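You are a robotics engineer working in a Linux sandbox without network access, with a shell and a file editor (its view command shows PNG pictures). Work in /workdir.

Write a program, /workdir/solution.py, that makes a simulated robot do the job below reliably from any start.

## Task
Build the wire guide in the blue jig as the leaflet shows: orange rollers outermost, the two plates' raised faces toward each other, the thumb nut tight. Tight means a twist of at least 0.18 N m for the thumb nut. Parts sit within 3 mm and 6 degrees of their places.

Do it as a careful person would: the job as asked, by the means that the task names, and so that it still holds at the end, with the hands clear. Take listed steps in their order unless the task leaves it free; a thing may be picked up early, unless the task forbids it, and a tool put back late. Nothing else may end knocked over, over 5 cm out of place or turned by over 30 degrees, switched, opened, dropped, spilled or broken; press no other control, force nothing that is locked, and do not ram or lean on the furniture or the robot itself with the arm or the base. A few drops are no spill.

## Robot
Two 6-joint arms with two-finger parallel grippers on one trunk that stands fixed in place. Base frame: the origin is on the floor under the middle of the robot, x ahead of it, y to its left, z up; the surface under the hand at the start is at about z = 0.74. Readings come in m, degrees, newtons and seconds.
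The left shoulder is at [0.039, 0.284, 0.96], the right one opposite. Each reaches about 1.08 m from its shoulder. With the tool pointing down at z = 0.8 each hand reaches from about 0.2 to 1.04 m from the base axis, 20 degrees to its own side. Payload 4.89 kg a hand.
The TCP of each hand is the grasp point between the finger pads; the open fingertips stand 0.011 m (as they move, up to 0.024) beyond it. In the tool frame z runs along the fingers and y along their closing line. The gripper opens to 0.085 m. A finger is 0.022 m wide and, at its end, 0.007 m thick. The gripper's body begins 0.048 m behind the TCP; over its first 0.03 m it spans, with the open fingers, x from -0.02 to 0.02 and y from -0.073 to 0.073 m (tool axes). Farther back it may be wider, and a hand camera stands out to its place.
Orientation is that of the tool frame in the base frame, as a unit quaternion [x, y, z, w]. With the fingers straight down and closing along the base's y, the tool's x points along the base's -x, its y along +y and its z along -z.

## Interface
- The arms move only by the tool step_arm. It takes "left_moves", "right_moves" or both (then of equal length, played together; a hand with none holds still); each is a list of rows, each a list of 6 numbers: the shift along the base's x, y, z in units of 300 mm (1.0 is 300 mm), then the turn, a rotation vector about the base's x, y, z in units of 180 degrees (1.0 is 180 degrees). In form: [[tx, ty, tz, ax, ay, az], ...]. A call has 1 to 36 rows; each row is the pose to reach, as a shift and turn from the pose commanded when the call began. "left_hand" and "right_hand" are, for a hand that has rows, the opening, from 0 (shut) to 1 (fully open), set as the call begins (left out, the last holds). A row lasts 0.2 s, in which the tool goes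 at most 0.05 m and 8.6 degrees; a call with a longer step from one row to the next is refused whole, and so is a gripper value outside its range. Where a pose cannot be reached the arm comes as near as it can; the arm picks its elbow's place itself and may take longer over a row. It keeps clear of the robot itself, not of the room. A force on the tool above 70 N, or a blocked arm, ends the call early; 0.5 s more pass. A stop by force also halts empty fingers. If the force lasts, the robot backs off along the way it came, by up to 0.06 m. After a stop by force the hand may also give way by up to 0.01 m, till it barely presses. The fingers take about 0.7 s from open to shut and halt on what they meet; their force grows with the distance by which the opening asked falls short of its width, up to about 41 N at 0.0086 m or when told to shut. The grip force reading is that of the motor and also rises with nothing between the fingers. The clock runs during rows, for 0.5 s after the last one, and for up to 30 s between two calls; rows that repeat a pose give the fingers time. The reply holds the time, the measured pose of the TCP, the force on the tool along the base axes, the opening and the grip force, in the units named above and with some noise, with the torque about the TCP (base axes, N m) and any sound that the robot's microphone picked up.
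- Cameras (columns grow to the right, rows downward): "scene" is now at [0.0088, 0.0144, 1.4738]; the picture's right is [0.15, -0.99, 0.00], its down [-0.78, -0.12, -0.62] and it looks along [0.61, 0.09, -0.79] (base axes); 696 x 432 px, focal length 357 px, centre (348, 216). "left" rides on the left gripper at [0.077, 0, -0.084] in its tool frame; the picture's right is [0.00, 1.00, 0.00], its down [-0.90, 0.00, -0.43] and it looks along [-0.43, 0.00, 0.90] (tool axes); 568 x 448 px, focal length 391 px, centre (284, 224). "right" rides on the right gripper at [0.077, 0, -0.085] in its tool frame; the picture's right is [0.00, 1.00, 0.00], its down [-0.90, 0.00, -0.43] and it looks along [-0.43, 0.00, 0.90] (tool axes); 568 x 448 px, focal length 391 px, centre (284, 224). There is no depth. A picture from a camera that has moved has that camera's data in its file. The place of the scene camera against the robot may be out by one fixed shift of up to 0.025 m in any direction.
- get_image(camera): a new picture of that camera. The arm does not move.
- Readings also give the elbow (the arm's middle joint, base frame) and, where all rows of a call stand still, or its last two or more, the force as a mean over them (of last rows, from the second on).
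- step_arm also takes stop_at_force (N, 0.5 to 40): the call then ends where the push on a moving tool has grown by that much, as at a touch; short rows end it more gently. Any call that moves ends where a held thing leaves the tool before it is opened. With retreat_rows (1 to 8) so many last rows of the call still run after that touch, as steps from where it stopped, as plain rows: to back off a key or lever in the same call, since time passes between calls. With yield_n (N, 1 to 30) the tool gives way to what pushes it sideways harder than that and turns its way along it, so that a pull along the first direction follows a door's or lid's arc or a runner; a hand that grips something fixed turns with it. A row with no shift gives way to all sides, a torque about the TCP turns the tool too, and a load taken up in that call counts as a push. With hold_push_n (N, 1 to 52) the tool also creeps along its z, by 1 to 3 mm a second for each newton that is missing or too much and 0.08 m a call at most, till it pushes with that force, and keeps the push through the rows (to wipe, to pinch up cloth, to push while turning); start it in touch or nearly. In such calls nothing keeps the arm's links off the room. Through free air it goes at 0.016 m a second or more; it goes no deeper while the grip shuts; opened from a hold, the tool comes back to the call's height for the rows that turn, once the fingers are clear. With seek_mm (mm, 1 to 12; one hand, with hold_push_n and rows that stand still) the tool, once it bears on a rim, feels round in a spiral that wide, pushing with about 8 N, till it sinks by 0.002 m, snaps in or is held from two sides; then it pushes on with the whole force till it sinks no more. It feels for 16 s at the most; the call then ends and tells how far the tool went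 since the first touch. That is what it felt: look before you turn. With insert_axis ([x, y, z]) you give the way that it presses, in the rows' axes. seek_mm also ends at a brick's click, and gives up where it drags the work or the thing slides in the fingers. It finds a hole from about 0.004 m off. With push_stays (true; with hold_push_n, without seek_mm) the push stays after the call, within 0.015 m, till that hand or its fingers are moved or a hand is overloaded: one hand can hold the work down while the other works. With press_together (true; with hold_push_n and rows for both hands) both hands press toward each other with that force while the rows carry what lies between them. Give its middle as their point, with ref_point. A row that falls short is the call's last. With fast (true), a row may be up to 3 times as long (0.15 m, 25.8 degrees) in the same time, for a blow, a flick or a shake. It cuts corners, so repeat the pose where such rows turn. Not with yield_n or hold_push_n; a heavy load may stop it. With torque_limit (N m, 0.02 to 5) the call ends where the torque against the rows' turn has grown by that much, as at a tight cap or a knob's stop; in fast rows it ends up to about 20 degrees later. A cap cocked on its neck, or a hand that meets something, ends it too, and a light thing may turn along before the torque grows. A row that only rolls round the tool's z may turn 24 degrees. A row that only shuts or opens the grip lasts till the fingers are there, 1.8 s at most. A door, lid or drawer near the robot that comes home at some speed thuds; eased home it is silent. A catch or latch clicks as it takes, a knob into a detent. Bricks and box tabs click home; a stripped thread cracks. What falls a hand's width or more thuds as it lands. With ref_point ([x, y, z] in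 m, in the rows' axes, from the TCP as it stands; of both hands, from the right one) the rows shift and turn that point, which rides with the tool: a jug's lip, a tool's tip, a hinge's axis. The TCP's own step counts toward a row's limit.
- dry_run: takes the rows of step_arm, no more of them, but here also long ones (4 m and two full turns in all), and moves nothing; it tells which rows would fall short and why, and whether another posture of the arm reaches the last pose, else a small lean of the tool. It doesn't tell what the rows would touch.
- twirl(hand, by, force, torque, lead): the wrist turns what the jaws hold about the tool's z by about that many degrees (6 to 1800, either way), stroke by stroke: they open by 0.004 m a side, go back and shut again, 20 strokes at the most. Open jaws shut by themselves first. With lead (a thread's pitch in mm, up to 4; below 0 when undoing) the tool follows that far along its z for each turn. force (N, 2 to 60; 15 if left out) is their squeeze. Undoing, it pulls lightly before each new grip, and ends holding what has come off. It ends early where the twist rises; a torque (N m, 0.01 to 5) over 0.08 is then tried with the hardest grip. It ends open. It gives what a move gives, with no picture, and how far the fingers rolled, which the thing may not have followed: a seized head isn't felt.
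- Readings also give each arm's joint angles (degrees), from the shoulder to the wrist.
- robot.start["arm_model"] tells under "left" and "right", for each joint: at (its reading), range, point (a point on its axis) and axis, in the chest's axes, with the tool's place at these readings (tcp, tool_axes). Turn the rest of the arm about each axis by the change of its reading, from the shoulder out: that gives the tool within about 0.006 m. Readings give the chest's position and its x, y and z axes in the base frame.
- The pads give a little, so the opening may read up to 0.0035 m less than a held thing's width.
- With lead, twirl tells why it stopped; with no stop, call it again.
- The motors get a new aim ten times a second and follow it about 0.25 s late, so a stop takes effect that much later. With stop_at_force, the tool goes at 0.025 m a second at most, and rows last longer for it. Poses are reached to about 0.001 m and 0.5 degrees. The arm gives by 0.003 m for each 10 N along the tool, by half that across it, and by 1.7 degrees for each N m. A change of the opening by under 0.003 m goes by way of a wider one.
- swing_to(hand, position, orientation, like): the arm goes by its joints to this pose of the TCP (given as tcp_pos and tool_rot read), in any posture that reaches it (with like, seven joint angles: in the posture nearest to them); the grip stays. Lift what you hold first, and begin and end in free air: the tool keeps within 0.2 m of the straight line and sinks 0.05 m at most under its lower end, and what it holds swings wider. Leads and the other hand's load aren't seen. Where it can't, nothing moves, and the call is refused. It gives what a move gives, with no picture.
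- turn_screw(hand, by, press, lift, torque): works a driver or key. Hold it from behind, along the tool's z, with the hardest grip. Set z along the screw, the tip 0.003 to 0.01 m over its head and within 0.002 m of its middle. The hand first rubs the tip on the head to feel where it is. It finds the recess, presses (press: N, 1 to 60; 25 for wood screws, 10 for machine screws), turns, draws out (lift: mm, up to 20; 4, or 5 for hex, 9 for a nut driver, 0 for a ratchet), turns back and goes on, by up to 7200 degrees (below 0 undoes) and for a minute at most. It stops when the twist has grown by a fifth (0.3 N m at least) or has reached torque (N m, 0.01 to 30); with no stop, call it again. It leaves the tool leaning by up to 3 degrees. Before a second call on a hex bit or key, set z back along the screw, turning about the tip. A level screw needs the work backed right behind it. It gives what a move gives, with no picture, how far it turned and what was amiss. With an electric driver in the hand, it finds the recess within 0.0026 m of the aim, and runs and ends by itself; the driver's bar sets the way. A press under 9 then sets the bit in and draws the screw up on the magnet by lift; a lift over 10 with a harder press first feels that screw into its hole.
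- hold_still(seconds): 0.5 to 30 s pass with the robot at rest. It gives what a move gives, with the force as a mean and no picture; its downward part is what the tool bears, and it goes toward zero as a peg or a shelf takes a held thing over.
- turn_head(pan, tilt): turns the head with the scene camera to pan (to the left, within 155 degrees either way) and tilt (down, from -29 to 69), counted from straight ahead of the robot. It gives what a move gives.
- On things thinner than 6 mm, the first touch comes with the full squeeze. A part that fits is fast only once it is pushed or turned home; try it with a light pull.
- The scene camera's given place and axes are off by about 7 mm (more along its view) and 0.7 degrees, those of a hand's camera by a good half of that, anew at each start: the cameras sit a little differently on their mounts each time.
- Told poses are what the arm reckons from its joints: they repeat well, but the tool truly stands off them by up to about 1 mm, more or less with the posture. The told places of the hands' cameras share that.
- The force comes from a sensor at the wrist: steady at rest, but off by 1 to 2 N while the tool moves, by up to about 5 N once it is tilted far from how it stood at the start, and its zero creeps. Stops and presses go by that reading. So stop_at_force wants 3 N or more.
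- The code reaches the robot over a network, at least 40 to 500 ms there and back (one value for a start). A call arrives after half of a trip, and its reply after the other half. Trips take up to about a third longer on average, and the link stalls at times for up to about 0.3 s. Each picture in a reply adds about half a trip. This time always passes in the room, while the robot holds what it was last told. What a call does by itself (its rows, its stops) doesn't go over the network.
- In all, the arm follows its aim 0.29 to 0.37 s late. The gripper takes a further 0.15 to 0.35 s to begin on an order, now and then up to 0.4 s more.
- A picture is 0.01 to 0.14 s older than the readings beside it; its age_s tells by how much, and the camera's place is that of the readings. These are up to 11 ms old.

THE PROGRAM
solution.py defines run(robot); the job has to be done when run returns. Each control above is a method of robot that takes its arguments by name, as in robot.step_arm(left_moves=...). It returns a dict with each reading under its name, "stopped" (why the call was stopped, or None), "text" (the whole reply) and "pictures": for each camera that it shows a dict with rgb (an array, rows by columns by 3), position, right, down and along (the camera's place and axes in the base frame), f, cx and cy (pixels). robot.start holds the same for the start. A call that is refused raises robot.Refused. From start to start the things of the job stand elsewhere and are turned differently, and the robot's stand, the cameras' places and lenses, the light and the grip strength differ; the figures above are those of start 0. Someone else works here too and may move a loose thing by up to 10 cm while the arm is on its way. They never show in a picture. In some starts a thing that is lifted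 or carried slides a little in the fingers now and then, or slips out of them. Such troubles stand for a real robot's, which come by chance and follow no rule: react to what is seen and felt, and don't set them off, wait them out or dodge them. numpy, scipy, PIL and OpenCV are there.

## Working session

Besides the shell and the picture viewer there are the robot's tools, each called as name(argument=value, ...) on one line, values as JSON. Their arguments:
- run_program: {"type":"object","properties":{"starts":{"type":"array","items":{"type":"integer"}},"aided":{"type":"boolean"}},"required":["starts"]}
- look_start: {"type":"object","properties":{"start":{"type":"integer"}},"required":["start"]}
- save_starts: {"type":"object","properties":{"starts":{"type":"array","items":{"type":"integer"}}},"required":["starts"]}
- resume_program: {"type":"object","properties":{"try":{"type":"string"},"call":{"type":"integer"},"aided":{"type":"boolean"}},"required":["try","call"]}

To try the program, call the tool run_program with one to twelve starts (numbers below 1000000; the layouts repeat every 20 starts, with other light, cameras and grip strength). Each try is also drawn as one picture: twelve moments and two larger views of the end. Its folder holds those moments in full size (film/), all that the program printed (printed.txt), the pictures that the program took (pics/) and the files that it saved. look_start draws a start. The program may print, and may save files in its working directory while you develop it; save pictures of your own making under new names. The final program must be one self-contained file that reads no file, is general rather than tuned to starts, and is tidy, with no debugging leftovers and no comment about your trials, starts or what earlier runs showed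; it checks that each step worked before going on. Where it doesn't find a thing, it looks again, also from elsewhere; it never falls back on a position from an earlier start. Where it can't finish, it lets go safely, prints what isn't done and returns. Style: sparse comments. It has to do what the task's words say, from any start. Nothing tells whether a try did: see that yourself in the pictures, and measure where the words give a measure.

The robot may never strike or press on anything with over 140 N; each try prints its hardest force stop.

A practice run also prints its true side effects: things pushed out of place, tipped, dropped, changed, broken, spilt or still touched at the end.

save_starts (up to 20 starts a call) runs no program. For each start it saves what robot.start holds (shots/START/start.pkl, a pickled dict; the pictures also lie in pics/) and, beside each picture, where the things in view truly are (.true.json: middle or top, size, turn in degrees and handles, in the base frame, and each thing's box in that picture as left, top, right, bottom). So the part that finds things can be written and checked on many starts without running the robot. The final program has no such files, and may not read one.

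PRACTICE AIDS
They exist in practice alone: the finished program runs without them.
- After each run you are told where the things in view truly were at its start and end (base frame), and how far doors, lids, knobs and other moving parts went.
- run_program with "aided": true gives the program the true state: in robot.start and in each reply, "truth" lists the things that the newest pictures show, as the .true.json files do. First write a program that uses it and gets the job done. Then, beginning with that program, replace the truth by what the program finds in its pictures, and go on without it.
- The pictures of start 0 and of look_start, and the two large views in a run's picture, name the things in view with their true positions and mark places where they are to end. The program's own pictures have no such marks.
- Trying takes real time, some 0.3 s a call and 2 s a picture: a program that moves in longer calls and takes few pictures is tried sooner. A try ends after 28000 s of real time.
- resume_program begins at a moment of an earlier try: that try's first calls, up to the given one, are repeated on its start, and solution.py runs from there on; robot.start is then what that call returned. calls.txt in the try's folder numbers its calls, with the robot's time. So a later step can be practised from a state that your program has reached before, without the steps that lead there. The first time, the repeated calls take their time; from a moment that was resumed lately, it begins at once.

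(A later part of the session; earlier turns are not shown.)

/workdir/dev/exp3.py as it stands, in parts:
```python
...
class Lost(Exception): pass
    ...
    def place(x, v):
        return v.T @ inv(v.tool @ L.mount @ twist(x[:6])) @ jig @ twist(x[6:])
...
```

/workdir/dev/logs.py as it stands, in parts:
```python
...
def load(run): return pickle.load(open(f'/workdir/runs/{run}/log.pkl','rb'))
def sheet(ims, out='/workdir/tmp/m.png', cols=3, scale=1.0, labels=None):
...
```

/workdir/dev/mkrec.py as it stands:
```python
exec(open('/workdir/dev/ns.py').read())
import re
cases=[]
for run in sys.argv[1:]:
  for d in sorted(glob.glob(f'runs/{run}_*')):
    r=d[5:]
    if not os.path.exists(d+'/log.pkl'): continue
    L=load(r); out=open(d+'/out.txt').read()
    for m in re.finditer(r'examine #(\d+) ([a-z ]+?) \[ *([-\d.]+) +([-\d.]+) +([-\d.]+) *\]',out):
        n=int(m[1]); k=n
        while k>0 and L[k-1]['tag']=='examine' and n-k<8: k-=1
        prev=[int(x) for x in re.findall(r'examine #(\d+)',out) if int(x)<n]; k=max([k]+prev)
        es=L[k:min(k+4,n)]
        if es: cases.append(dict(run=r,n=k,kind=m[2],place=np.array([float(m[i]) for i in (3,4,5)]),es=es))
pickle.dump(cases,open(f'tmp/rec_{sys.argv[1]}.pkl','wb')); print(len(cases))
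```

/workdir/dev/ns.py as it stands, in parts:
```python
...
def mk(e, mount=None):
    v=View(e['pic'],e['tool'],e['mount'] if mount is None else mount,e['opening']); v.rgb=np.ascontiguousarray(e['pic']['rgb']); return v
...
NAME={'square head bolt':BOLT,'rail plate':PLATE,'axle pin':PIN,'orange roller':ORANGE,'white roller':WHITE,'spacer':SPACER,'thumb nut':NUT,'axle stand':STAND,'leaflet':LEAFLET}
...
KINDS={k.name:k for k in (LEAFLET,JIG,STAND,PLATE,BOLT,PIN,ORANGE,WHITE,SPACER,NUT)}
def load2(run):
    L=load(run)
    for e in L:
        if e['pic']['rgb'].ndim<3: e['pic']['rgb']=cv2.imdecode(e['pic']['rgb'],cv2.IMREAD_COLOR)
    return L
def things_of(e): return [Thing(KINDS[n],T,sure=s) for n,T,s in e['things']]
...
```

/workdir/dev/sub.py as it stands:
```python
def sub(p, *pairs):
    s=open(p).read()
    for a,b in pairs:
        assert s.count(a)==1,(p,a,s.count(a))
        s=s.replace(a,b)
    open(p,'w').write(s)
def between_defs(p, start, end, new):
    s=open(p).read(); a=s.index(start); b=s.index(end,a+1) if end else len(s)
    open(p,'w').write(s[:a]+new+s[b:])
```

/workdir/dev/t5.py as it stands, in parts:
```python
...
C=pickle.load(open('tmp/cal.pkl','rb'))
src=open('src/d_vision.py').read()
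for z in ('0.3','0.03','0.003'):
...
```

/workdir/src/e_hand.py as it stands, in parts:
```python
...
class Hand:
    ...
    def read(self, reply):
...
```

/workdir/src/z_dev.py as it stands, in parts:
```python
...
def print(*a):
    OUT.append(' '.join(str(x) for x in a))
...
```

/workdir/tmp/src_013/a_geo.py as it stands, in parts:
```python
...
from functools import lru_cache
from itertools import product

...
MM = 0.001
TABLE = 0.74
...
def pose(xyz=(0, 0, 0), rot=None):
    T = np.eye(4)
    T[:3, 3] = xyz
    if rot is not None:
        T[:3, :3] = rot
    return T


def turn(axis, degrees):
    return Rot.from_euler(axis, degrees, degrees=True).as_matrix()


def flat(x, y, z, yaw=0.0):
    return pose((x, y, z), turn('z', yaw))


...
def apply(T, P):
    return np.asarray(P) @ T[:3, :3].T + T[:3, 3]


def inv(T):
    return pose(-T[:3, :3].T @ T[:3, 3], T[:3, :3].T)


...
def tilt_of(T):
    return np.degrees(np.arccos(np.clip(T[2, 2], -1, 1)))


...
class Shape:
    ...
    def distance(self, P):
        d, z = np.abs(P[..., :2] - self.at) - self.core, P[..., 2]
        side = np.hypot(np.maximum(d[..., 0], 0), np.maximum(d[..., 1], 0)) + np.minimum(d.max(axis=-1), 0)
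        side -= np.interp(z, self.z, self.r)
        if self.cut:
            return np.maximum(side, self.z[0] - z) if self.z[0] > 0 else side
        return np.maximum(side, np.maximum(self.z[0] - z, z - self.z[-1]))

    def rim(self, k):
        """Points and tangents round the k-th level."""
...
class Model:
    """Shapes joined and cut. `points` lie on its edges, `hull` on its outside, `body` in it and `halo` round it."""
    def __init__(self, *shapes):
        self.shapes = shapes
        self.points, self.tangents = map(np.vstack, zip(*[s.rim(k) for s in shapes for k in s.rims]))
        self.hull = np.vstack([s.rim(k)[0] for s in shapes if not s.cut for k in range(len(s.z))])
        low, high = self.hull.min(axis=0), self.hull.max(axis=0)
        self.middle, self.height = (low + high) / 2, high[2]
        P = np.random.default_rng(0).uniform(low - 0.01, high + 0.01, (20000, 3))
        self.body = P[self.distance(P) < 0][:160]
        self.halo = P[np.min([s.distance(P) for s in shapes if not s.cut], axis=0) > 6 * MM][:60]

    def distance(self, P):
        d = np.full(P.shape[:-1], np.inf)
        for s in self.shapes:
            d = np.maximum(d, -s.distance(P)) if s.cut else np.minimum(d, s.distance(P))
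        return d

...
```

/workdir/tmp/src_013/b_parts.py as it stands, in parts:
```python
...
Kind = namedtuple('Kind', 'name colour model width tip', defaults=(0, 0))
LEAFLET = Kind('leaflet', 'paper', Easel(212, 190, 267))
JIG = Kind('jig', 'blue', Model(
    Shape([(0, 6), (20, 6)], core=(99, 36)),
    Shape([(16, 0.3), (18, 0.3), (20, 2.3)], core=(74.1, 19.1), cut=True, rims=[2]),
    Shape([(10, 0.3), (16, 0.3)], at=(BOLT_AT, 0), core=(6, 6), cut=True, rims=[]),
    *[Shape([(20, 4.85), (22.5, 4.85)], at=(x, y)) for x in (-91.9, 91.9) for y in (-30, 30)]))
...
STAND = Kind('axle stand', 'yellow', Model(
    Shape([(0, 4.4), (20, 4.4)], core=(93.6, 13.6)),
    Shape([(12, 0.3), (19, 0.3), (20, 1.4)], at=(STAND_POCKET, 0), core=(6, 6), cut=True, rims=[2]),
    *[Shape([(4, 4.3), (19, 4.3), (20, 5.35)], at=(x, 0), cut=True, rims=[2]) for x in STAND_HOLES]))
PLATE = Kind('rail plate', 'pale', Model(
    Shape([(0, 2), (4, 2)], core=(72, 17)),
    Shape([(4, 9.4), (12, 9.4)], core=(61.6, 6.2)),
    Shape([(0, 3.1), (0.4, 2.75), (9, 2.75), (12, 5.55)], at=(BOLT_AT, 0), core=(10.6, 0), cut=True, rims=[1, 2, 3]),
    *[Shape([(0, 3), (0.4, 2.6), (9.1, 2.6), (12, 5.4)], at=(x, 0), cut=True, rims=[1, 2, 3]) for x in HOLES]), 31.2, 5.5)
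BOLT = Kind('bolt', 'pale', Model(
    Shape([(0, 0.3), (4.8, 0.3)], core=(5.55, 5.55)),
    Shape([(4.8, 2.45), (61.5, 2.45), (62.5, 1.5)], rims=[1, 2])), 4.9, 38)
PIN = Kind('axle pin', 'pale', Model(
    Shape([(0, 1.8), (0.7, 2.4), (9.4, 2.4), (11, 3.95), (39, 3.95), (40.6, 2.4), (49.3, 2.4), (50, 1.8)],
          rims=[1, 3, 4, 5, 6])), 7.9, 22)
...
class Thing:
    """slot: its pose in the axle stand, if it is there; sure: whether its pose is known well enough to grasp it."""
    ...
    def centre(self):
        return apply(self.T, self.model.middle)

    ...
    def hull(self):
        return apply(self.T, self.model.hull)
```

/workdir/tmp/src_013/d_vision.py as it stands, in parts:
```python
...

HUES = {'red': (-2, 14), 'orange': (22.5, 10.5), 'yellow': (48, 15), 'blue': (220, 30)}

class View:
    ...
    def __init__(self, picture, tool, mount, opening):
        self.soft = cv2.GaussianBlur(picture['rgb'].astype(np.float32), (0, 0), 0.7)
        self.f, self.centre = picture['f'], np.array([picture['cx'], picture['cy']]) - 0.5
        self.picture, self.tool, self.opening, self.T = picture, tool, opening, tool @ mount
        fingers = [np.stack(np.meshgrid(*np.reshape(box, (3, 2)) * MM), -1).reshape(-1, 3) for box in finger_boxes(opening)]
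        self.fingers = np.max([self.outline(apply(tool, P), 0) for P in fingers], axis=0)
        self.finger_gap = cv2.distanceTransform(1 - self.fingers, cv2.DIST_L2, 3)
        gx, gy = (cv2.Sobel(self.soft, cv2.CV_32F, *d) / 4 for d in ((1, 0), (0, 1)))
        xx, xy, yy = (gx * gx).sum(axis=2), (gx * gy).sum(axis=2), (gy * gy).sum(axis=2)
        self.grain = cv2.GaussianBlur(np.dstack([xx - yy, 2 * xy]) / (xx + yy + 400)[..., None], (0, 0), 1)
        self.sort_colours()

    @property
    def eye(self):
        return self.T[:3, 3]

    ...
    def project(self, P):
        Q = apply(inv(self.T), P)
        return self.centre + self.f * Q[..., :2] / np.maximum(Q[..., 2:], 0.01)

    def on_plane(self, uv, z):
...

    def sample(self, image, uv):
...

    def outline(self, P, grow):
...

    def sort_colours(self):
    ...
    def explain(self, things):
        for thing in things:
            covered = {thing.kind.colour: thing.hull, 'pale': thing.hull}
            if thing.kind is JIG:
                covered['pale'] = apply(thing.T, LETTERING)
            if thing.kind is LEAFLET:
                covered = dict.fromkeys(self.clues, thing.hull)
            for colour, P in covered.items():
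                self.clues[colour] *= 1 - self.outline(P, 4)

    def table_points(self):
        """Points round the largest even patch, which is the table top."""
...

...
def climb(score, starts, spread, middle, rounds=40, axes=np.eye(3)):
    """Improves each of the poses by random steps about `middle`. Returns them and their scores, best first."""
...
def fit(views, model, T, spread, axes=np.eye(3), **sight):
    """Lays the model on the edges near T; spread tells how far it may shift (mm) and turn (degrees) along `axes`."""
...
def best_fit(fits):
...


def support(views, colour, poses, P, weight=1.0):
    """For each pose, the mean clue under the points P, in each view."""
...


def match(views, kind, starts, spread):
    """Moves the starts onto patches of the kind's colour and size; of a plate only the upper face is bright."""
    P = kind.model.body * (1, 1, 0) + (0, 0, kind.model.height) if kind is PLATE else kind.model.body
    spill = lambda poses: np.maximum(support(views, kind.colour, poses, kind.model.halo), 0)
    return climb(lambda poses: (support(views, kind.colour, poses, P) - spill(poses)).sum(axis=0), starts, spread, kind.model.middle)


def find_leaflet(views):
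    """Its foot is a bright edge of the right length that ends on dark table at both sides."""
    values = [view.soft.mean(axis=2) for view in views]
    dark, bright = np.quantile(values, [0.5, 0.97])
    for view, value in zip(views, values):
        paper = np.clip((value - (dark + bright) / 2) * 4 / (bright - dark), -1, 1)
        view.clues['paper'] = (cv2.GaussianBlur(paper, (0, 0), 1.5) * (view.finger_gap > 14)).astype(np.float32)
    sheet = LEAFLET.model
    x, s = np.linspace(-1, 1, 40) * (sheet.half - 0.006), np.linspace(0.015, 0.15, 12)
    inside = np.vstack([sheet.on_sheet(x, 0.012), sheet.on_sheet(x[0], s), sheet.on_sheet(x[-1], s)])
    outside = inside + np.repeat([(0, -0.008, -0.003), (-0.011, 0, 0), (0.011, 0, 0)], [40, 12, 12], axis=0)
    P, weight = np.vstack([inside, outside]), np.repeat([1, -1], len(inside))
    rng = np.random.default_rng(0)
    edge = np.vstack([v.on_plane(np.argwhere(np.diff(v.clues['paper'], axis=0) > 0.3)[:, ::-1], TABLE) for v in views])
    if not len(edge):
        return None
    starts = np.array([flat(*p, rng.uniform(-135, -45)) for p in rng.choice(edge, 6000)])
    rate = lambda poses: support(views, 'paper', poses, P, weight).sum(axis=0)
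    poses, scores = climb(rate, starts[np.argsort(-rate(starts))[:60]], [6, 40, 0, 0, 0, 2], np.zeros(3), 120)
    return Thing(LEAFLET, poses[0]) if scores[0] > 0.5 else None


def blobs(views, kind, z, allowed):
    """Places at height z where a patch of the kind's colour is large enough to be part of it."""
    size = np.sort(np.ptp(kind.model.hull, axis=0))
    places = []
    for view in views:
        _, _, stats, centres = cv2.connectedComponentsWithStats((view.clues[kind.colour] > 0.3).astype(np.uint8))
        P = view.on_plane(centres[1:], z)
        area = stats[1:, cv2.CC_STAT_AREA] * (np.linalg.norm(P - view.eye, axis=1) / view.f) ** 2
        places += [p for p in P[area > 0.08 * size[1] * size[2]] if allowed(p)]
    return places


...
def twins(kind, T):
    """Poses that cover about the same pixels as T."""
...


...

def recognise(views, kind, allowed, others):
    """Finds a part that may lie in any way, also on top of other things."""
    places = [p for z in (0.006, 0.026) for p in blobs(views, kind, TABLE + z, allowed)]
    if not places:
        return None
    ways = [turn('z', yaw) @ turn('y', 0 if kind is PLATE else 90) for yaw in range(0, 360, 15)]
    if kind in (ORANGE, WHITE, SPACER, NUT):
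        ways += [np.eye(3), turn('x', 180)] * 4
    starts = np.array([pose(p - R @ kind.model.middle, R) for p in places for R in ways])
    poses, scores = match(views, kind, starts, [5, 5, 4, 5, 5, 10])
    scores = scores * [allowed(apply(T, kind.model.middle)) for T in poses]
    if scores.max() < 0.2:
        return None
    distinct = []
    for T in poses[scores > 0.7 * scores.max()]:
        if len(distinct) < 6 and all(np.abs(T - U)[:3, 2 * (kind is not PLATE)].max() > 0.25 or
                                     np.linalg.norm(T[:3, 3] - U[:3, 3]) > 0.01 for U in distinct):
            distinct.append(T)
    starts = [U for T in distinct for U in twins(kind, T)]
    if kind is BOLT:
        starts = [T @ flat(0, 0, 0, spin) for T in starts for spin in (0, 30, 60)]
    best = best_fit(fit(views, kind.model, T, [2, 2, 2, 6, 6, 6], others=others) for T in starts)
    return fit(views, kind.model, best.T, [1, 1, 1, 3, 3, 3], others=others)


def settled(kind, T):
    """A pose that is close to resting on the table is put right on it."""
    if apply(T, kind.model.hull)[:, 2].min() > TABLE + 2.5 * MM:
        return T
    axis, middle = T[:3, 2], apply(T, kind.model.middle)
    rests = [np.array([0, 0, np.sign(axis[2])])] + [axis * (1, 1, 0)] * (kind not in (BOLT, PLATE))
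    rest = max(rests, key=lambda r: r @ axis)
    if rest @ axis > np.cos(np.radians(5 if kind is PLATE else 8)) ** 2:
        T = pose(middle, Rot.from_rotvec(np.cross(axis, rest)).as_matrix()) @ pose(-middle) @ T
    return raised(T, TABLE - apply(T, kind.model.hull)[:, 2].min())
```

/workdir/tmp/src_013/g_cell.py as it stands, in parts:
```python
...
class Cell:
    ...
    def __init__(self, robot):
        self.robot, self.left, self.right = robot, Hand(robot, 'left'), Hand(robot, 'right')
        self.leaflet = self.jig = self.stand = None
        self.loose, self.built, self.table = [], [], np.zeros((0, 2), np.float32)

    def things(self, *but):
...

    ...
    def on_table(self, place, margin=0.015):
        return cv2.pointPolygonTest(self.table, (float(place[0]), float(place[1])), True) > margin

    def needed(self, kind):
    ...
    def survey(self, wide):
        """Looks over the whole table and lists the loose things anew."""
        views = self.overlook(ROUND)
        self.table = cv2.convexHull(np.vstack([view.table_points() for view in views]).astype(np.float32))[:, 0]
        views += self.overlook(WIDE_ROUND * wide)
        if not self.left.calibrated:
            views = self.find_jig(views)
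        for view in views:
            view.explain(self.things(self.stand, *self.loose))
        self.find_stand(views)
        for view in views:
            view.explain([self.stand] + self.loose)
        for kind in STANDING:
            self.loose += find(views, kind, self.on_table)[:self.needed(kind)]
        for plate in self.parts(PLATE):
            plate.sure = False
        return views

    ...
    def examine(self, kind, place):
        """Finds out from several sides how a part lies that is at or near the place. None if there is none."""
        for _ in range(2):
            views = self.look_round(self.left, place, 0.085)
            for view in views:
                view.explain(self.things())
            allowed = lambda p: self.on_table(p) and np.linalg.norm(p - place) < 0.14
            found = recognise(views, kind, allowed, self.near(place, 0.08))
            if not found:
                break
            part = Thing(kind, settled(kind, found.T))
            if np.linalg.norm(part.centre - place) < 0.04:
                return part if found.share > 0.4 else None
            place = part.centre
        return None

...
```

View /workdir/tmp/m.png

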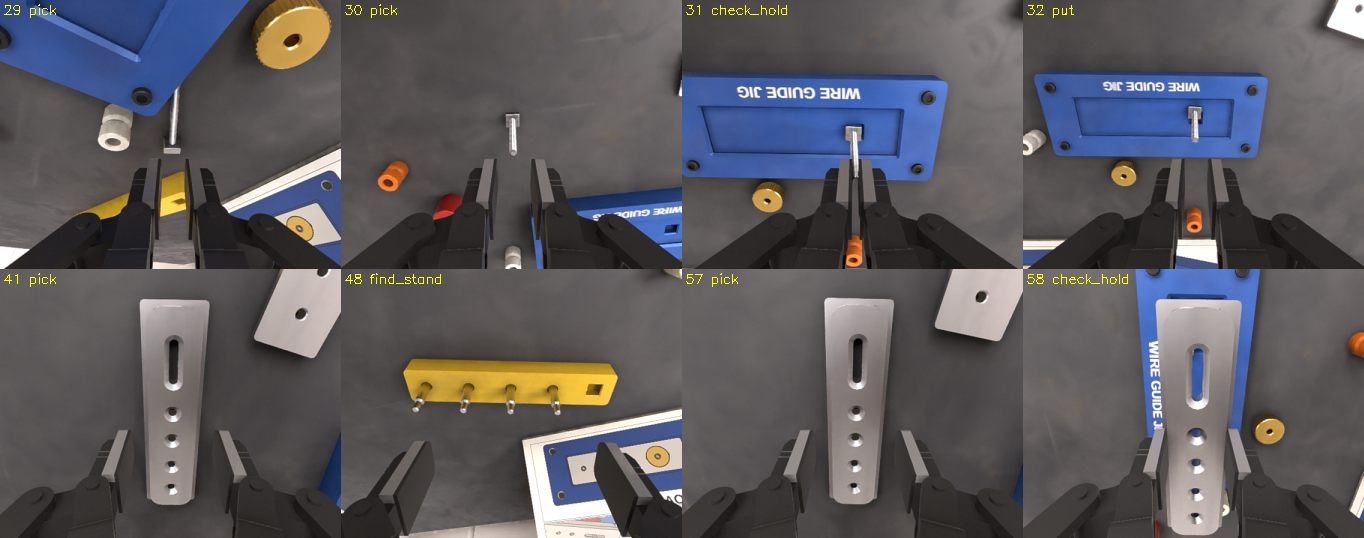

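```bash
cd /workdir; cat > tmp/p.py <<'E'
exec(open('dev/sub.py').read())
sub('src/a_geo.py',
("""        low, high = self.hull.min(axis=0), self.hull.max(axis=0)
        self.middle, self.height = (low + high) / 2, high[2]
""","""        self.loops = [s.rim(k)[0] for s in shapes for k in range(len(s.z))]
        low, high = self.hull.min(axis=0), self.hull.max(axis=0)
        self.middle, self.height = (low + high) / 2, high[2]
"""))
sub('src/b_parts.py',("BOLT = Kind('bolt', 'pale'","BOLT = Kind('bolt', 'steel'"),("PIN = Kind('axle pin', 'pale'","PIN = Kind('axle pin', 'steel'"),
("PIN = Kind(","SHANK = Model(BOLT.model.shapes[1])\nPIN = Kind("))
sub('src/d_vision.py',
("""        self.sort_colours()

""","""        self.sharp, self.known = (xx + yy > SHARP ** 2) & (self.finger_gap > 14), np.zeros_like(self.fingers)
        self.sort_colours()

"""),
("HUES = {","SHARP = 12\nHUES = {"),
("""            for colour, P in covered.items():
                self.clues[colour] *= 1 - self.outline(P, 4)
""","""            for colour in covered.keys() & self.clues.keys():
                self.clues[colour] *= 1 - self.outline(covered[colour], 4)
            if thing.kind in (JIG, STAND, PLATE):
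                cv2.polylines(self.known, [np.int32(self.project(apply(thing.T, P)) + 0.5) for P in thing.model.loops], True, 1, 5)
            if thing.kind not in (STAND, PLATE):
                self.known |= self.outline(covered['pale'], 4)

    def stray_clue(self, kind):
        \"\"\"Where colour tells nothing, a stray part shows by edges that no known thing accounts for.\"\"\"
        size = int(min(kind.width, 20) * MM * self.f / (self.eye[2] - TABLE)) | 1
        edges = cv2.morphologyEx(np.uint8(self.sharp & (self.known == 0)), cv2.MORPH_CLOSE,
                                 cv2.getStructuringElement(cv2.MORPH_ELLIPSE, (size, size)))
        clue = np.where(edges, 1, np.where((self.known > 0) | (self.finger_gap <= 14), 0, -1)).astype(np.float32)
        colour = self.clues.get(kind.colour, 0)
        return np.where(colour == 0, cv2.GaussianBlur(clue, (0, 0), 1.5), colour)
"""))
E
python3 tmp/p.py; cat > dev/t13.py <<'E'
exec(open('/workdir/dev/ns.py').read())
ims=[];lab=[]
for run,ks,c in (('016_start0',(52,54),(0.687,0.045,0.785)),('016_start5',(29,31),(0.668,0.028,0.755)),('016_start8',(29,31),(0.754,0.249,0.762)),('016_start10',(21,23),(0.701,0.136,0.762)),
  ('016_start11',(84,86),(0.667,0.198,0.744)),('016_start13',(61,63),(0.612,0.085,0.764)),('016_start18',(31,33),(0.819,0.187,0.755)),('016_start19',(29,31),(0.752,0.032,0.744)),('012_start13',(54,72),(0.61,0.196,0.772)),('012_start12',(21,23),(0.647,0.106,0.762))):
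    L=load2(run)
    for k in ks:
        v=mk(L[k]); v.explain(things_of(L[k])); cl=v.stray_clue(PIN)
        im=v.rgb.astype(float)*0.6; im[...,0]+=np.clip(cl,0,1)*150; im[...,1]+=(abs(cl)<0.3)*50
        ims+=[np.clip(im,0,255).astype(np.uint8)]; lab+=[f'{run} {k}']
sheet(ims,cols=4,labels=lab,scale=0.6)
E
python3 dev/t13.py
```

```text
(no output)
```

View /workdir/tmp/m.png

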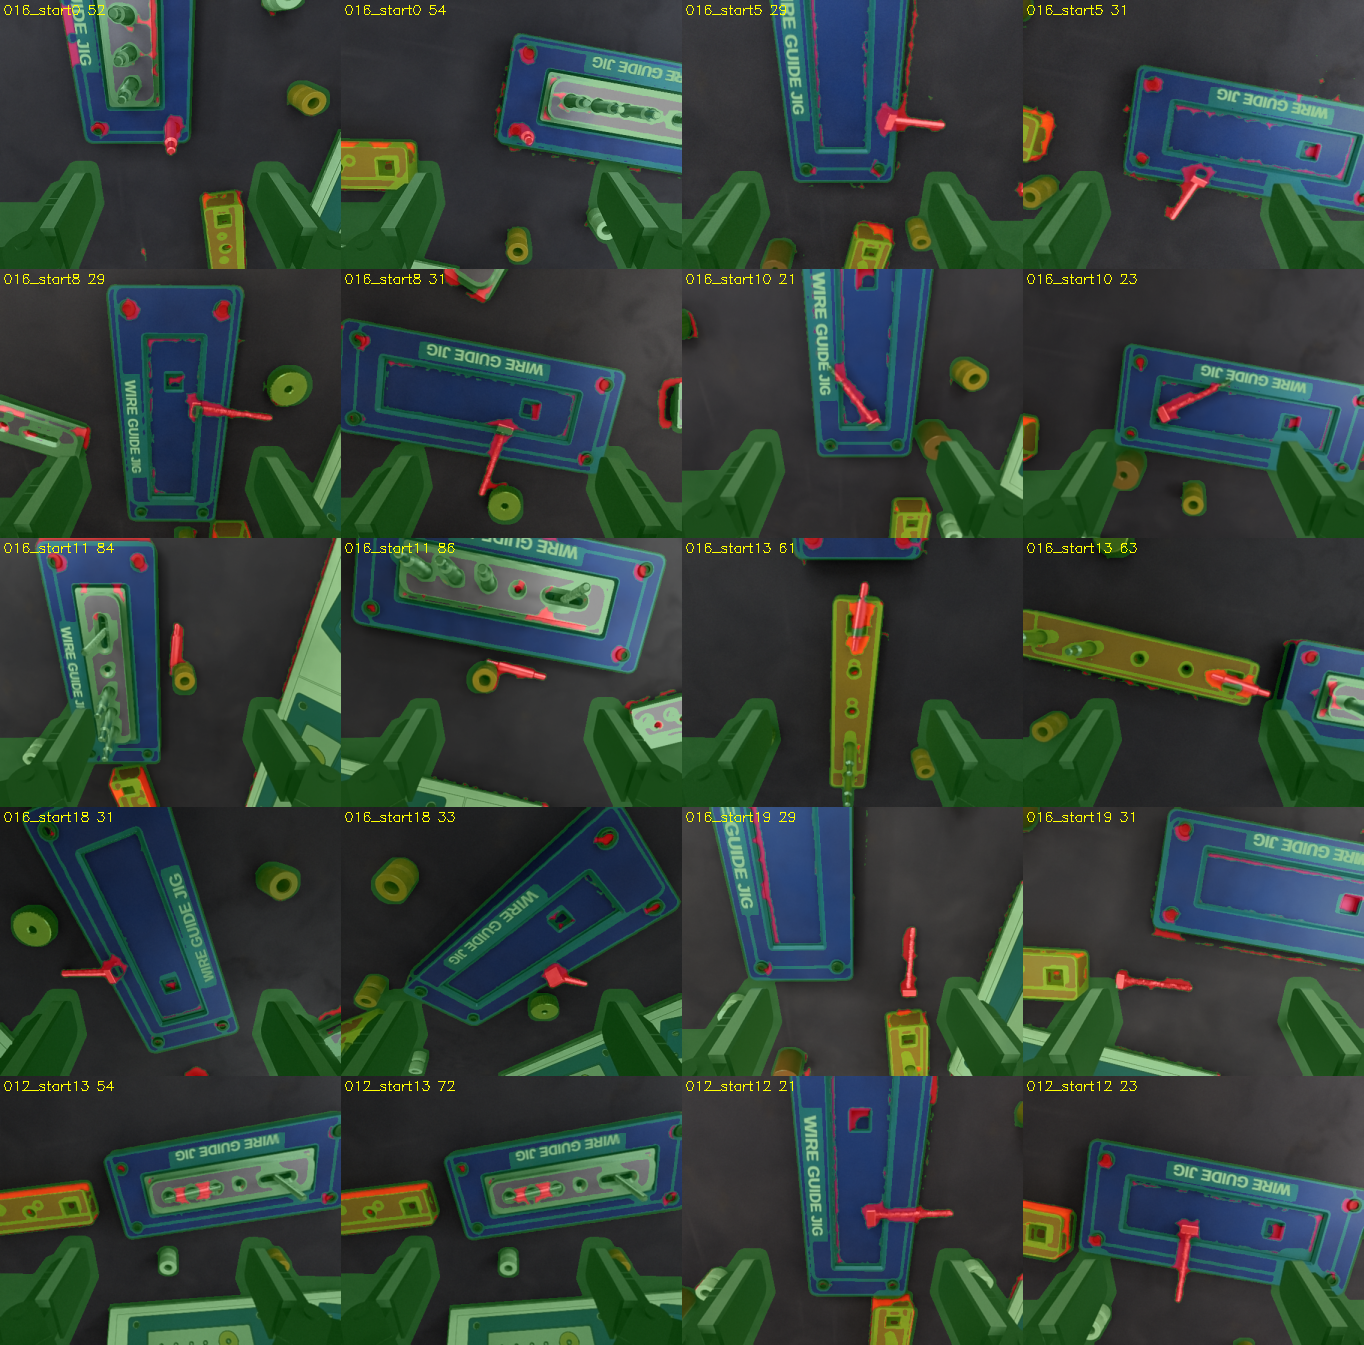

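```bash
cd /workdir; cat > tmp/p.py <<'E'
exec(open('dev/sub.py').read())
between_defs('src/d_vision.py','def match(','def find_leaflet(','''def cover(views, kind, poses):
    """How well each pose covers a patch of the kind's colour and size; of a plate only the upper face is bright."""
    P = kind.model.body * (1, 1, 0) + (0, 0, kind.model.height) if kind is PLATE else kind.model.body
    spill = np.maximum(support(views, kind.colour, poses, kind.model.halo), 0)
    return (support(views, kind.colour, poses, P) - spill).sum(axis=0)


def match(views, kind, starts, spread):
    return climb(lambda poses: cover(views, kind, poses), starts, spread, kind.model.middle)


''')
between_defs('src/d_vision.py','def recognise(','def settled(','''def sightings(views, colour, allowed):
    """Places in the room at which most of the views show the colour."""
    rng, P = np.random.default_rng(0), [np.zeros((1, 3))]
    for view in views:
        pixels = np.argwhere(view.clues[colour] > 0.5)[:, ::-1]
        if len(pixels):
            P.append(view.on_plane(rng.choice(pixels, 2000), TABLE + rng.uniform(0.002, 0.08, (2000, 1))))
    P = np.vstack(P)
    P = P[np.argsort(-sum(view.sample(view.clues[colour], view.project(P)[None])[0] for view in views))]
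    _, firsts = np.unique(np.round(P / 0.006), axis=0, return_index=True)
    return list(islice(filter(allowed, P[np.sort(firsts)]), 200))


def recognise(views, kind, allowed, others):
    """Finds a part that may lie in any way, also on top of other things."""
    for view in views:
        view.clues[kind.colour] = view.stray_clue(kind)
    ways = [turn('z', yaw) @ turn('y', 0 if kind is PLATE else 90) for yaw in range(0, 360, 15)]
    ways += [np.eye(3), turn('x', 180)] * (kind is not PLATE)
    starts = np.array([pose(p - R @ kind.model.middle, R) for p in sightings(views, kind.colour, allowed) for R in ways])
    if not len(starts):
        return None
    poses, scores = match(views, kind, starts[np.argsort(-cover(views, kind, starts))[:200]], [4, 4, 4, 6, 6, 8])
    scores = scores * [allowed(apply(T, kind.model.middle)) for T in poses]
    if scores.max() < 0.2:
        return None
    distinct = []
    for T in poses[scores > 0.7 * scores.max()]:
        if len(distinct) < 6 and all(np.abs(T - U)[:3, 2 * (kind is not PLATE)].max() > 0.25 or
                                     np.linalg.norm(T[:3, 3] - U[:3, 3]) > 0.01 for U in distinct):
            distinct.append(T)
    starts = [U for T in distinct for U in twins(kind, T)]
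    if kind is BOLT:
        starts = [T @ flat(0, 0, 0, spin) for T in starts for spin in (0, 30, 60)]
    best = best_fit(fit(views, kind.model, T, [2, 2, 2, 6, 6, 6], others=others) for T in starts)
    return fit(views, kind.model, best.T, [1, 1, 1, 3, 3, 3], others=others)


''')
sub('src/a_geo.py',("from itertools import product","from itertools import islice, product"))
E
python3 tmp/p.py
cat > dev/t_rec.py <<'E'
exec(open('/workdir/dev/ns.py').read())
def unpack(e):
    e=dict(e); e['pic']=dict(e['pic']); e['pic']['rgb']=cv2.imdecode(e['pic']['rgb'],cv2.IMREAD_COLOR); return e
seen=set(); part=int(os.environ.get('PART',-1))
for i,c in enumerate(pickle.load(open(f'tmp/rec_{sys.argv[1]}.pkl','rb'))):
    if len(sys.argv)>2 and c['kind'] not in sys.argv[2:] and f"{c['run']}#{c['n']}" not in sys.argv[2:]: continue
    key=(c['run'],c['kind'],tuple(np.round(c['place'],2)))
    if key in seen: continue
    seen.add(key)
    if part>=0 and len(seen)%2!=part: continue
    t0=time.time(); kind=KINDS[c['kind']]; es=[unpack(e) for e in c['es']]; th=things_of(es[0]); vs=[mk(e) for e in es]; place=c['place']
    for v in vs: v.explain(th)
    others=[t for t in th if t.kind is not LEAFLET and t.model.distance(apply(inv(t.T),place))<0.08]
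    f=recognise(vs,kind,lambda p:np.linalg.norm(p-place)<0.14,others)
    tr=[t for e in es for t in e['truth'] if NAME[t['name']] is kind and not any(u.kind is kind and np.linalg.norm(u.centre-t['centre'])<0.008 for u in th)]
    t=min(tr,key=lambda t:np.linalg.norm(place-t['centre'])) if tr else None
    s=f"{c['run']}#{c['n']} {c['kind']} v{len(vs)}: "+(f"z {t['centre'][2]} tilt {t['tilt']} d {np.linalg.norm(place-t['centre'])*1000:.0f}" if t else 'absent')
    if f:
        p=Thing(kind,settled(kind,f.T)); cv=max(cover(vs,kind,np.array(twins(kind,f.T))))
        s+=f' -> share {f.share:.2f} merit {f.merit:.0f} cover {cv:.1f} tilt {tilt_of(p.T):.0f} at {np.linalg.norm(p.centre-place)*1000:.0f}'+(f" err {np.linalg.norm(p.centre-t['centre'])*1000:.1f}" if t else f' {p.centre.round(3)}')
    print(s,f'({time.time()-t0:.1f}s)',flush=True)
E
cat > dev/rec.sh <<'E'
#!/bin/bash
cd /workdir; export OMP_NUM_THREADS=1 OPENBLAS_NUM_THREADS=1
PART=0 python3 dev/t_rec.py "$@" > tmp/r0.txt & PART=1 python3 dev/t_rec.py "$@" > tmp/r1.txt; wait; sort tmp/r0.txt tmp/r1.txt
E
chmod +x dev/rec.sh; dev/rec.sh 016 bolt "axle pin"
```

```text
012_start12#21 bolt v4: z 0.762 tilt 90 d 44 -> share 0.44 merit 19 cover 3.3 tilt 90 at 44 err 1.2 (2.0s)
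012_start12#29 bolt v4: z 0.762 tilt 90 d 8 -> share 0.48 merit 33 cover 3.3 tilt 90 at 9 err 1.0 (3.2s)
012_start2#36 axle pin v4: z 0.744 tilt 90 d 107 -> share 0.61 merit 121 cover 3.9 tilt 90 at 107 err 0.6 (1.7s)
012_start6#35 axle pin v4: z 0.744 tilt 90 d 106 -> share 0.50 merit 42 cover 2.4 tilt 81 at 108 err 3.3 (1.6s)
012_start6#44 axle pin v4: z 0.744 tilt 90 d 1 -> share 0.62 merit 112 cover 3.9 tilt 90 at 0 err 0.8 (1.1s)
016_start0#105 axle pin v1: z 0.785 tilt 0 d 541 -> share 0.47 merit 7 cover 1.0 tilt 102 at 76 err 581.7 (0.3s)
016_start0#174 axle pin v1: z 0.785 tilt 0 d 553 -> share 0.30 merit 7 cover 0.9 tilt 96 at 119 err 457.1 (0.3s)
016_start0#44 axle pin v4: z 0.785 tilt 0 d 277 -> share 0.12 merit -54 cover 2.0 tilt 75 at 141 err 348.2 (1.8s)
016_start0#52 axle pin v4: z 0.785 tilt 0 d 26 -> share 0.88 merit 216 cover 3.9 tilt 0 at 26 err 0.6 (2.0s)
016_start0#74 axle pin v1: z 0.785 tilt 0 d 558 -> share 0.48 merit 6 cover 1.0 tilt 104 at 72 err 585.0 (0.3s)
016_start10#161 bolt v4: z 0.762 tilt 90 d 452 -> share 0.51 merit 27 cover 1.1 tilt 162 at 130 err 443.3 (2.4s)
016_start10#169 bolt v4: z 0.762 tilt 90 d 461 -> share 0.44 merit 67 cover 1.2 tilt 90 at 120 err 484.1 (2.8s)
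016_start10#21 bolt v4: z 0.762 tilt 90 d 1 -> share 0.44 merit 31 cover 2.9 tilt 88 at 1 err 1.3 (4.8s)
016_start10#29 bolt v4: z 0.762 tilt 90 d 168 (1.0s)
016_start10#37 bolt v4: z 0.762 tilt 90 d 63 -> share 0.53 merit 56 cover 3.0 tilt 90 at 63 err 0.8 (5.1s)
016_start11#38 axle pin v4: z 0.744 tilt 90 d 4 -> share 0.47 merit 54 cover 3.8 tilt 90 at 4 err 0.1 (1.7s)
016_start11#43 axle pin v4: z 0.744 tilt 90 d 0 -> share 0.61 merit 95 cover 3.9 tilt 90 at 1 err 0.5 (1.3s)
016_start11#61 axle pin v4: z 0.767 tilt 102 d 3 -> share 0.74 merit 152 cover 2.9 tilt 78 at 3 err 0.4 (1.8s)
016_start11#66 axle pin v4: z 0.744 tilt 90 d 1 -> share 0.58 merit 78 cover 3.9 tilt 90 at 0 err 0.7 (1.3s)
016_start11#84 axle pin v4: z 0.744 tilt 90 d 3 -> share 0.69 merit 87 cover 3.5 tilt 90 at 3 err 0.4 (2.1s)
016_start13#35 axle pin v4: z 0.763 tilt 92 d 1 -> share 0.67 merit 112 cover 4.0 tilt 88 at 1 err 0.7 (1.8s)
016_start13#53 axle pin v4: z 0.764 tilt 90 d 86 -> share 0.44 merit 31 cover 2.9 tilt 87 at 76 err 10.7 (1.6s)
016_start13#61 axle pin v4: z 0.764 tilt 90 d 42 -> share 0.34 merit -6 cover 1.9 tilt 24 at 40 err 2.2 (1.5s)
016_start15#21 bolt v4: z 0.744 tilt 94 d 107 -> share 0.44 merit 15 cover 2.6 tilt 96 at 106 err 4.3 (3.6s)
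016_start18#158 bolt v4: z 0.755 tilt 115 d 2 -> share 0.49 merit 60 cover 3.1 tilt 115 at 2 err 1.2 (2.6s)
016_start18#166 bolt v4: z 0.755 tilt 115 d 688 -> share 0.16 merit -58 cover 1.4 tilt 120 at 110 err 792.9 (1.6s)
016_start18#21 bolt v2: z 0.755 tilt 115 d 651 -> share 0.57 merit 31 cover 1.4 tilt 180 at 56 err 688.5 (1.6s)
016_start18#23 bolt v4: z 0.755 tilt 115 d 224 (0.8s)
016_start18#31 bolt v4: z 0.755 tilt 115 d 73 -> share 0.62 merit 129 cover 2.0 tilt 115 at 72 err 1.3 (2.2s)
016_start18#87 bolt v3: z 0.755 tilt 115 d 639 -> share 0.33 merit -26 cover 1.9 tilt 83 at 110 err 746.2 (2.2s)
016_start19#105 bolt v4: z 0.744 tilt 94 d 63 -> share 0.59 merit 70 cover 3.8 tilt 94 at 63 err 1.0 (4.5s)
016_start19#21 bolt v4: z 0.744 tilt 94 d 79 -> share 0.61 merit 83 cover 3.7 tilt 94 at 79 err 1.1 (3.5s)
016_start19#29 bolt v4: z 0.744 tilt 94 d 58 -> share 0.41 merit 1 cover 3.5 tilt 95 at 58 err 1.3 (4.6s)
016_start19#55 bolt v1: z 0.744 tilt 94 d 528 -> share 0.48 merit 14 cover 0.9 tilt 167 at 97 err 616.9 (0.7s)
016_start19#61 bolt v2: z 0.744 tilt 94 d 519 -> share 0.46 merit 27 cover 1.8 tilt 83 at 78 err 592.3 (1.6s)
016_start19#83 bolt v1: z 0.744 tilt 94 d 526 -> share 0.40 merit 19 cover 1.0 tilt 78 at 140 err 458.2 (0.8s)
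016_start3#41 axle pin v4: z 0.744 tilt 90 d 1 -> share 0.66 merit 119 cover 3.5 tilt 90 at 2 err 0.7 (1.6s)
016_start3#46 axle pin v4: z 0.744 tilt 90 d 15 -> share 0.55 merit 82 cover 3.8 tilt 90 at 15 err 0.5 (1.4s)
016_start3#64 axle pin v4: z 0.744 tilt 90 d 3 -> share 0.70 merit 140 cover 3.9 tilt 90 at 3 err 0.5 (1.4s)
016_start3#69 axle pin v4: z 0.744 tilt 90 d 1 -> share 0.55 merit 73 cover 3.9 tilt 90 at 1 err 0.4 (1.3s)
016_start5#21 bolt v4: z 0.755 tilt 115 d 146 -> share 0.75 merit 92 cover 1.3 tilt 65 at 147 err 7.0 (3.4s)
016_start5#29 bolt v4: z 0.755 tilt 115 d 56 -> share 0.76 merit 175 cover 2.7 tilt 115 at 56 err 0.4 (3.5s)
016_start8#129 bolt v4: z 0.762 tilt 90 d 510 -> share 0.47 merit 68 cover 1.4 tilt 90 at 114 err 478.9 (3.1s)
016_start8#134 bolt v4: z 0.762 tilt 90 d 494 -> share 0.49 merit 71 cover 1.5 tilt 90 at 60 err 481.9 (3.5s)
016_start8#139 bolt v4: z 0.762 tilt 90 d 497 -> share 0.46 merit 66 cover 1.3 tilt 90 at 90 err 528.8 (2.8s)
016_start8#21 bolt v4: z 0.762 tilt 90 d 169 -> share 1.00 merit 32 cover 0.3 tilt 79 at 140 err 36.6 (1.8s)
016_start8#29 bolt v4: z 0.762 tilt 90 d 47 -> share 0.49 merit 33 cover 2.5 tilt 89 at 48 err 0.8 (3.6s)
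016_start8#89 bolt v4: z 0.762 tilt 90 d 498 -> share 0.29 merit -2 cover 1.6 tilt 88 at 107 err 487.1 (3.3s)
016_start8#93 bolt v2: z 0.762 tilt 90 d 493 -> share 0.43 merit 42 cover 1.8 tilt 71 at 134 err 509.8 (1.5s)
```

```bash
cd /workdir; cat > tmp/p.py <<'E'
exec(open('dev/sub.py').read())
sub('src/d_vision.py',
("""    for T in poses[scores > 0.7 * scores.max()]:
        if len(distinct) < 6 and all(np.abs(T - U)[:3, 2 * (kind is not PLATE)].max() > 0.25 or
                                     np.linalg.norm(T[:3, 3] - U[:3, 3]) > 0.01 for U in distinct):
            distinct.append(T)
    starts = [U for T in distinct for U in twins(kind, T)]
    if kind is BOLT:
        starts = [T @ flat(0, 0, 0, spin) for T in starts for spin in (0, 30, 60)]
    best = best_fit(fit(views, kind.model, T, [2, 2, 2, 6, 6, 6], others=others) for T in starts)
    return fit(views, kind.model, best.T, [1, 1, 1, 3, 3, 3], others=others)
""","""    for T in poses[scores > 0.65 * scores.max()]:
        if len(distinct) < 16 and all(np.linalg.norm(apply(T, ends) - apply(U, ends), axis=1).max() > 6 * MM for U in distinct):
            distinct.append(T)
    refit = lambda T, scale: fit(views, kind.model, T, np.array([2, 2, 2, 6, 6, 6]) * scale, others=others)
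    worth = lambda f: f.merit + 60 * cover(views, kind, np.array(twins(kind, f.T))).max()
    fits = sorted((refit(T, 1) for T in distinct), key=worth)
    spins = [flat(0, 0, 0, spin) for spin in ((0, 22, 45, 67) if kind is BOLT else (0,))]
    best = max((refit(T @ spin, 1) for f in fits[-3:] for T in twins(kind, f.T) for spin in spins), key=worth)
    return refit(best.T, 0.5)
"""),
("""    distinct = []
""","""    distinct, ends = [], kind.model.hull[[0, len(kind.model.hull) // 2]] if kind is PLATE else [(0, 0, 0), (0, 0, kind.model.height)]
"""),
("""    def stray_clue(""","""    def confine(self, on_table):
        rows, columns = np.indices(self.known.shape).reshape(2, -1)
        inside = on_table(self.on_plane(np.c_[columns, rows], TABLE)).reshape(self.known.shape)
        self.known |= ~inside
        for clue in self.clues.values():
            clue *= inside

    def stray_clue("""))
sub('src/g_cell.py',
("""        return cv2.pointPolygonTest(self.table, (float(place[0]), float(place[1])), True) > margin
""","""        return (place[..., :2] @ self.table[:, :2].T + self.table[:, 2]).max(axis=-1) < -margin
"""),
("self.loose, self.built, self.table = [], [], np.zeros((0, 2), np.float32)","self.loose, self.built = [], []"),
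("self.leaflet = self.jig = self.stand = None","self.table = self.leaflet = self.jig = self.stand = None"),
("cv2.convexHull(np.vstack([view.table_points() for view in views]).astype(np.float32))[:, 0]","ConvexHull(np.vstack([view.table_points() for view in views])).equations"),
("""        places = []
        for _ in range(2):
            if found""","""        places = []
        for view in views:
            view.confine(self.on_table)
        for _ in range(2):
            if found"""),
("""                view.explain(self.things())
            allowed =""","""                view.explain(self.things())
                view.confine(self.on_table)
            allowed ="""))
sub('dev/t_rec.py',("    for v in vs: v.explain(th)\n","    on=lambda p,m=0.015:(p[...,:2]@c['table'][:,:2].T+c['table'][:,2]).max(axis=-1)<-m\n    for v in vs: v.explain(th); v.confine(on)\n"),("lambda p:np.linalg.norm(p-place)<0.14","lambda p:on(p) and np.linalg.norm(p-place)<0.14"))
sub('dev/mkrec.py',("    for m in re.finditer","    un=lambda e:dict(e,pic=dict(e['pic'],rgb=cv2.imdecode(e['pic']['rgb'],1)))\n    sv=[e for e in L if e['tag']=='survey'][:6]; table=ConvexHull(np.vstack([mk(un(e),L[-1]['mount'] if L[-1]['side']=='left' else None).table_points() for e in sv])).equations\n    if r=='012_start13': cases+=[dict(run=r,n=k,kind='axle pin',place=np.array([0.61,0.196,0.772]),es=L[k:k+2],table=table) for k in (54,72)]\n    for m in re.finditer"),("es=es))","es=es,table=table))"))
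E
python3 tmp/p.py; python3 dev/mkrec.py 016 012 013;  dev/rec.sh 016 bolt "axle pin" | cut -c1-140
```

```text
170
012_start12#21 bolt v4: z 0.762 tilt 90 d 44 -> share 0.41 merit 7 cover 3.4 tilt 89 at 43 err 1.1 (4.1s)
012_start12#29 bolt v4: z 0.762 tilt 90 d 8 -> share 0.48 merit 35 cover 3.3 tilt 91 at 7 err 1.0 (4.8s)
012_start13#54 axle pin v2: z 0.772 tilt 90 d 0 -> share 0.39 merit 6 cover 1.8 tilt 16 at 13 err 12.6 (1.7s)
012_start2#36 axle pin v4: z 0.744 tilt 90 d 107 -> share 0.61 merit 122 cover 3.9 tilt 90 at 107 err 0.6 (3.7s)
012_start6#35 axle pin v4: z 0.744 tilt 90 d 106 -> share 0.56 merit 59 cover 2.4 tilt 90 at 107 err 1.3 (2.8s)
012_start6#44 axle pin v4: z 0.744 tilt 90 d 1 -> share 0.63 merit 113 cover 3.9 tilt 90 at 0 err 0.8 (2.2s)
016_start0#105 axle pin v1: z 0.785 tilt 0 d 541 -> share 0.20 merit -2 cover 0.4 tilt 110 at 143 err 430.2 (0.7s)
016_start0#174 axle pin v1: z 0.785 tilt 0 d 553 -> share 0.33 merit -16 cover 0.8 tilt 112 at 131 err 533.5 (0.6s)
016_start0#44 axle pin v4: z 0.785 tilt 0 d 277 -> share 0.52 merit 11 cover -0.5 tilt 101 at 137 err 144.4 (1.6s)
016_start0#52 axle pin v4: z 0.785 tilt 0 d 26 -> share 0.88 merit 214 cover 3.9 tilt 0 at 26 err 0.6 (3.6s)
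016_start0#74 axle pin v1: z 0.785 tilt 0 d 558 -> share 0.10 merit -21 cover 0.9 tilt 71 at 121 err 470.8 (0.4s)
016_start10#161 bolt v4: z 0.762 tilt 90 d 452 (1.1s)
016_start10#169 bolt v4: z 0.762 tilt 90 d 461 (0.6s)
016_start10#21 bolt v4: z 0.762 tilt 90 d 1 -> share 0.44 merit 31 cover 2.9 tilt 88 at 1 err 1.3 (5.5s)
016_start10#29 bolt v4: z 0.762 tilt 90 d 168 (1.3s)
016_start10#37 bolt v4: z 0.762 tilt 90 d 63 -> share 0.53 merit 55 cover 3.0 tilt 90 at 63 err 0.8 (5.6s)
016_start11#38 axle pin v4: z 0.744 tilt 90 d 4 -> share 0.45 merit 52 cover 3.8 tilt 90 at 4 err 0.1 (2.9s)
016_start11#43 axle pin v4: z 0.744 tilt 90 d 0 -> share 0.63 merit 101 cover 3.9 tilt 90 at 1 err 0.5 (2.2s)
016_start11#61 axle pin v4: z 0.767 tilt 102 d 3 -> share 0.74 merit 150 cover 2.9 tilt 78 at 3 err 0.4 (3.8s)
016_start11#66 axle pin v4: z 0.744 tilt 90 d 1 -> share 0.57 merit 77 cover 3.9 tilt 90 at 0 err 0.7 (1.8s)
016_start11#84 axle pin v4: z 0.744 tilt 90 d 3 -> share 0.69 merit 89 cover 3.5 tilt 90 at 3 err 0.3 (4.4s)
016_start13#35 axle pin v4: z 0.763 tilt 92 d 1 -> share 0.68 merit 112 cover 4.0 tilt 88 at 1 err 0.7 (4.0s)
016_start13#53 axle pin v4: z 0.764 tilt 90 d 86 -> share 0.70 merit 116 cover 3.1 tilt 90 at 86 err 0.8 (2.7s)
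016_start13#61 axle pin v4: z 0.764 tilt 90 d 42 -> share 0.42 merit 13 cover 3.0 tilt 17 at 49 err 7.1 (2.7s)
016_start15#21 bolt v4: z 0.744 tilt 94 d 107 -> share 0.36 merit 4 cover 2.6 tilt 100 at 105 err 3.8 (4.9s)
016_start18#158 bolt v4: z 0.755 tilt 115 d 2 -> share 0.52 merit 68 cover 3.1 tilt 115 at 2 err 1.1 (4.6s)
016_start18#166 bolt v4: z 0.755 tilt 115 d 688 (0.6s)
016_start18#21 bolt v2: z 0.755 tilt 115 d 651 (0.3s)
016_start18#23 bolt v4: z 0.755 tilt 115 d 224 (1.3s)
016_start18#31 bolt v4: z 0.755 tilt 115 d 73 -> share 0.62 merit 129 cover 2.0 tilt 115 at 72 err 1.3 (4.8s)
016_start18#87 bolt v3: z 0.755 tilt 115 d 639 -> share 0.08 merit -11 cover 0.5 tilt 115 at 132 err 559.3 (1.7s)
016_start19#105 bolt v4: z 0.744 tilt 94 d 63 -> share 0.58 merit 69 cover 3.8 tilt 94 at 63 err 1.0 (6.8s)
016_start19#21 bolt v4: z 0.744 tilt 94 d 79 -> share 0.61 merit 79 cover 3.7 tilt 94 at 79 err 1.2 (5.2s)
016_start19#29 bolt v4: z 0.744 tilt 94 d 58 -> share 0.40 merit 2 cover 3.5 tilt 95 at 58 err 1.3 (5.5s)
016_start19#55 bolt v1: z 0.744 tilt 94 d 528 (0.3s)
016_start19#61 bolt v2: z 0.744 tilt 94 d 519 (0.5s)
016_start19#83 bolt v1: z 0.744 tilt 94 d 526 -> share 0.44 merit -18 cover 0.2 tilt 75 at 135 err 441.8 (0.7s)
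016_start3#41 axle pin v4: z 0.744 tilt 90 d 1 -> share 0.68 merit 123 cover 3.4 tilt 90 at 2 err 0.7 (2.4s)
016_start3#46 axle pin v4: z 0.744 tilt 90 d 15 -> share 0.55 merit 83 cover 3.9 tilt 90 at 15 err 0.5 (2.0s)
016_start3#64 axle pin v4: z 0.744 tilt 90 d 3 -> share 0.71 merit 143 cover 3.9 tilt 90 at 3 err 0.5 (2.7s)
016_start3#69 axle pin v4: z 0.744 tilt 90 d 1 -> share 0.55 merit 74 cover 3.9 tilt 90 at 1 err 0.5 (1.9s)
016_start5#21 bolt v4: z 0.755 tilt 115 d 146 -> share 0.86 merit 105 cover 1.3 tilt 115 at 147 err 0.7 (3.4s)
016_start5#29 bolt v4: z 0.755 tilt 115 d 56 -> share 0.76 merit 175 cover 2.7 tilt 115 at 56 err 0.4 (4.7s)
016_start8#129 bolt v4: z 0.762 tilt 90 d 510 (0.5s)
016_start8#134 bolt v4: z 0.762 tilt 90 d 494 (0.4s)
016_start8#139 bolt v4: z 0.762 tilt 90 d 497 (0.4s)
016_start8#21 bolt v4: z 0.762 tilt 90 d 169 -> share 1.00 merit 32 cover 0.3 tilt 109 at 143 err 35.3 (2.0s)
016_start8#29 bolt v4: z 0.762 tilt 90 d 47 -> share 0.50 merit 35 cover 2.5 tilt 89 at 48 err 0.9 (5.3s)
016_start8#89 bolt v4: z 0.762 tilt 90 d 498 -> share 0.30 merit -10 cover 1.4 tilt 84 at 135 err 371.3 (2.9s)
016_start8#93 bolt v2: z 0.762 tilt 90 d 493 -> share 0.33 merit -18 cover 0.2 tilt 70 at 137 err 364.7 (1.1s)
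```

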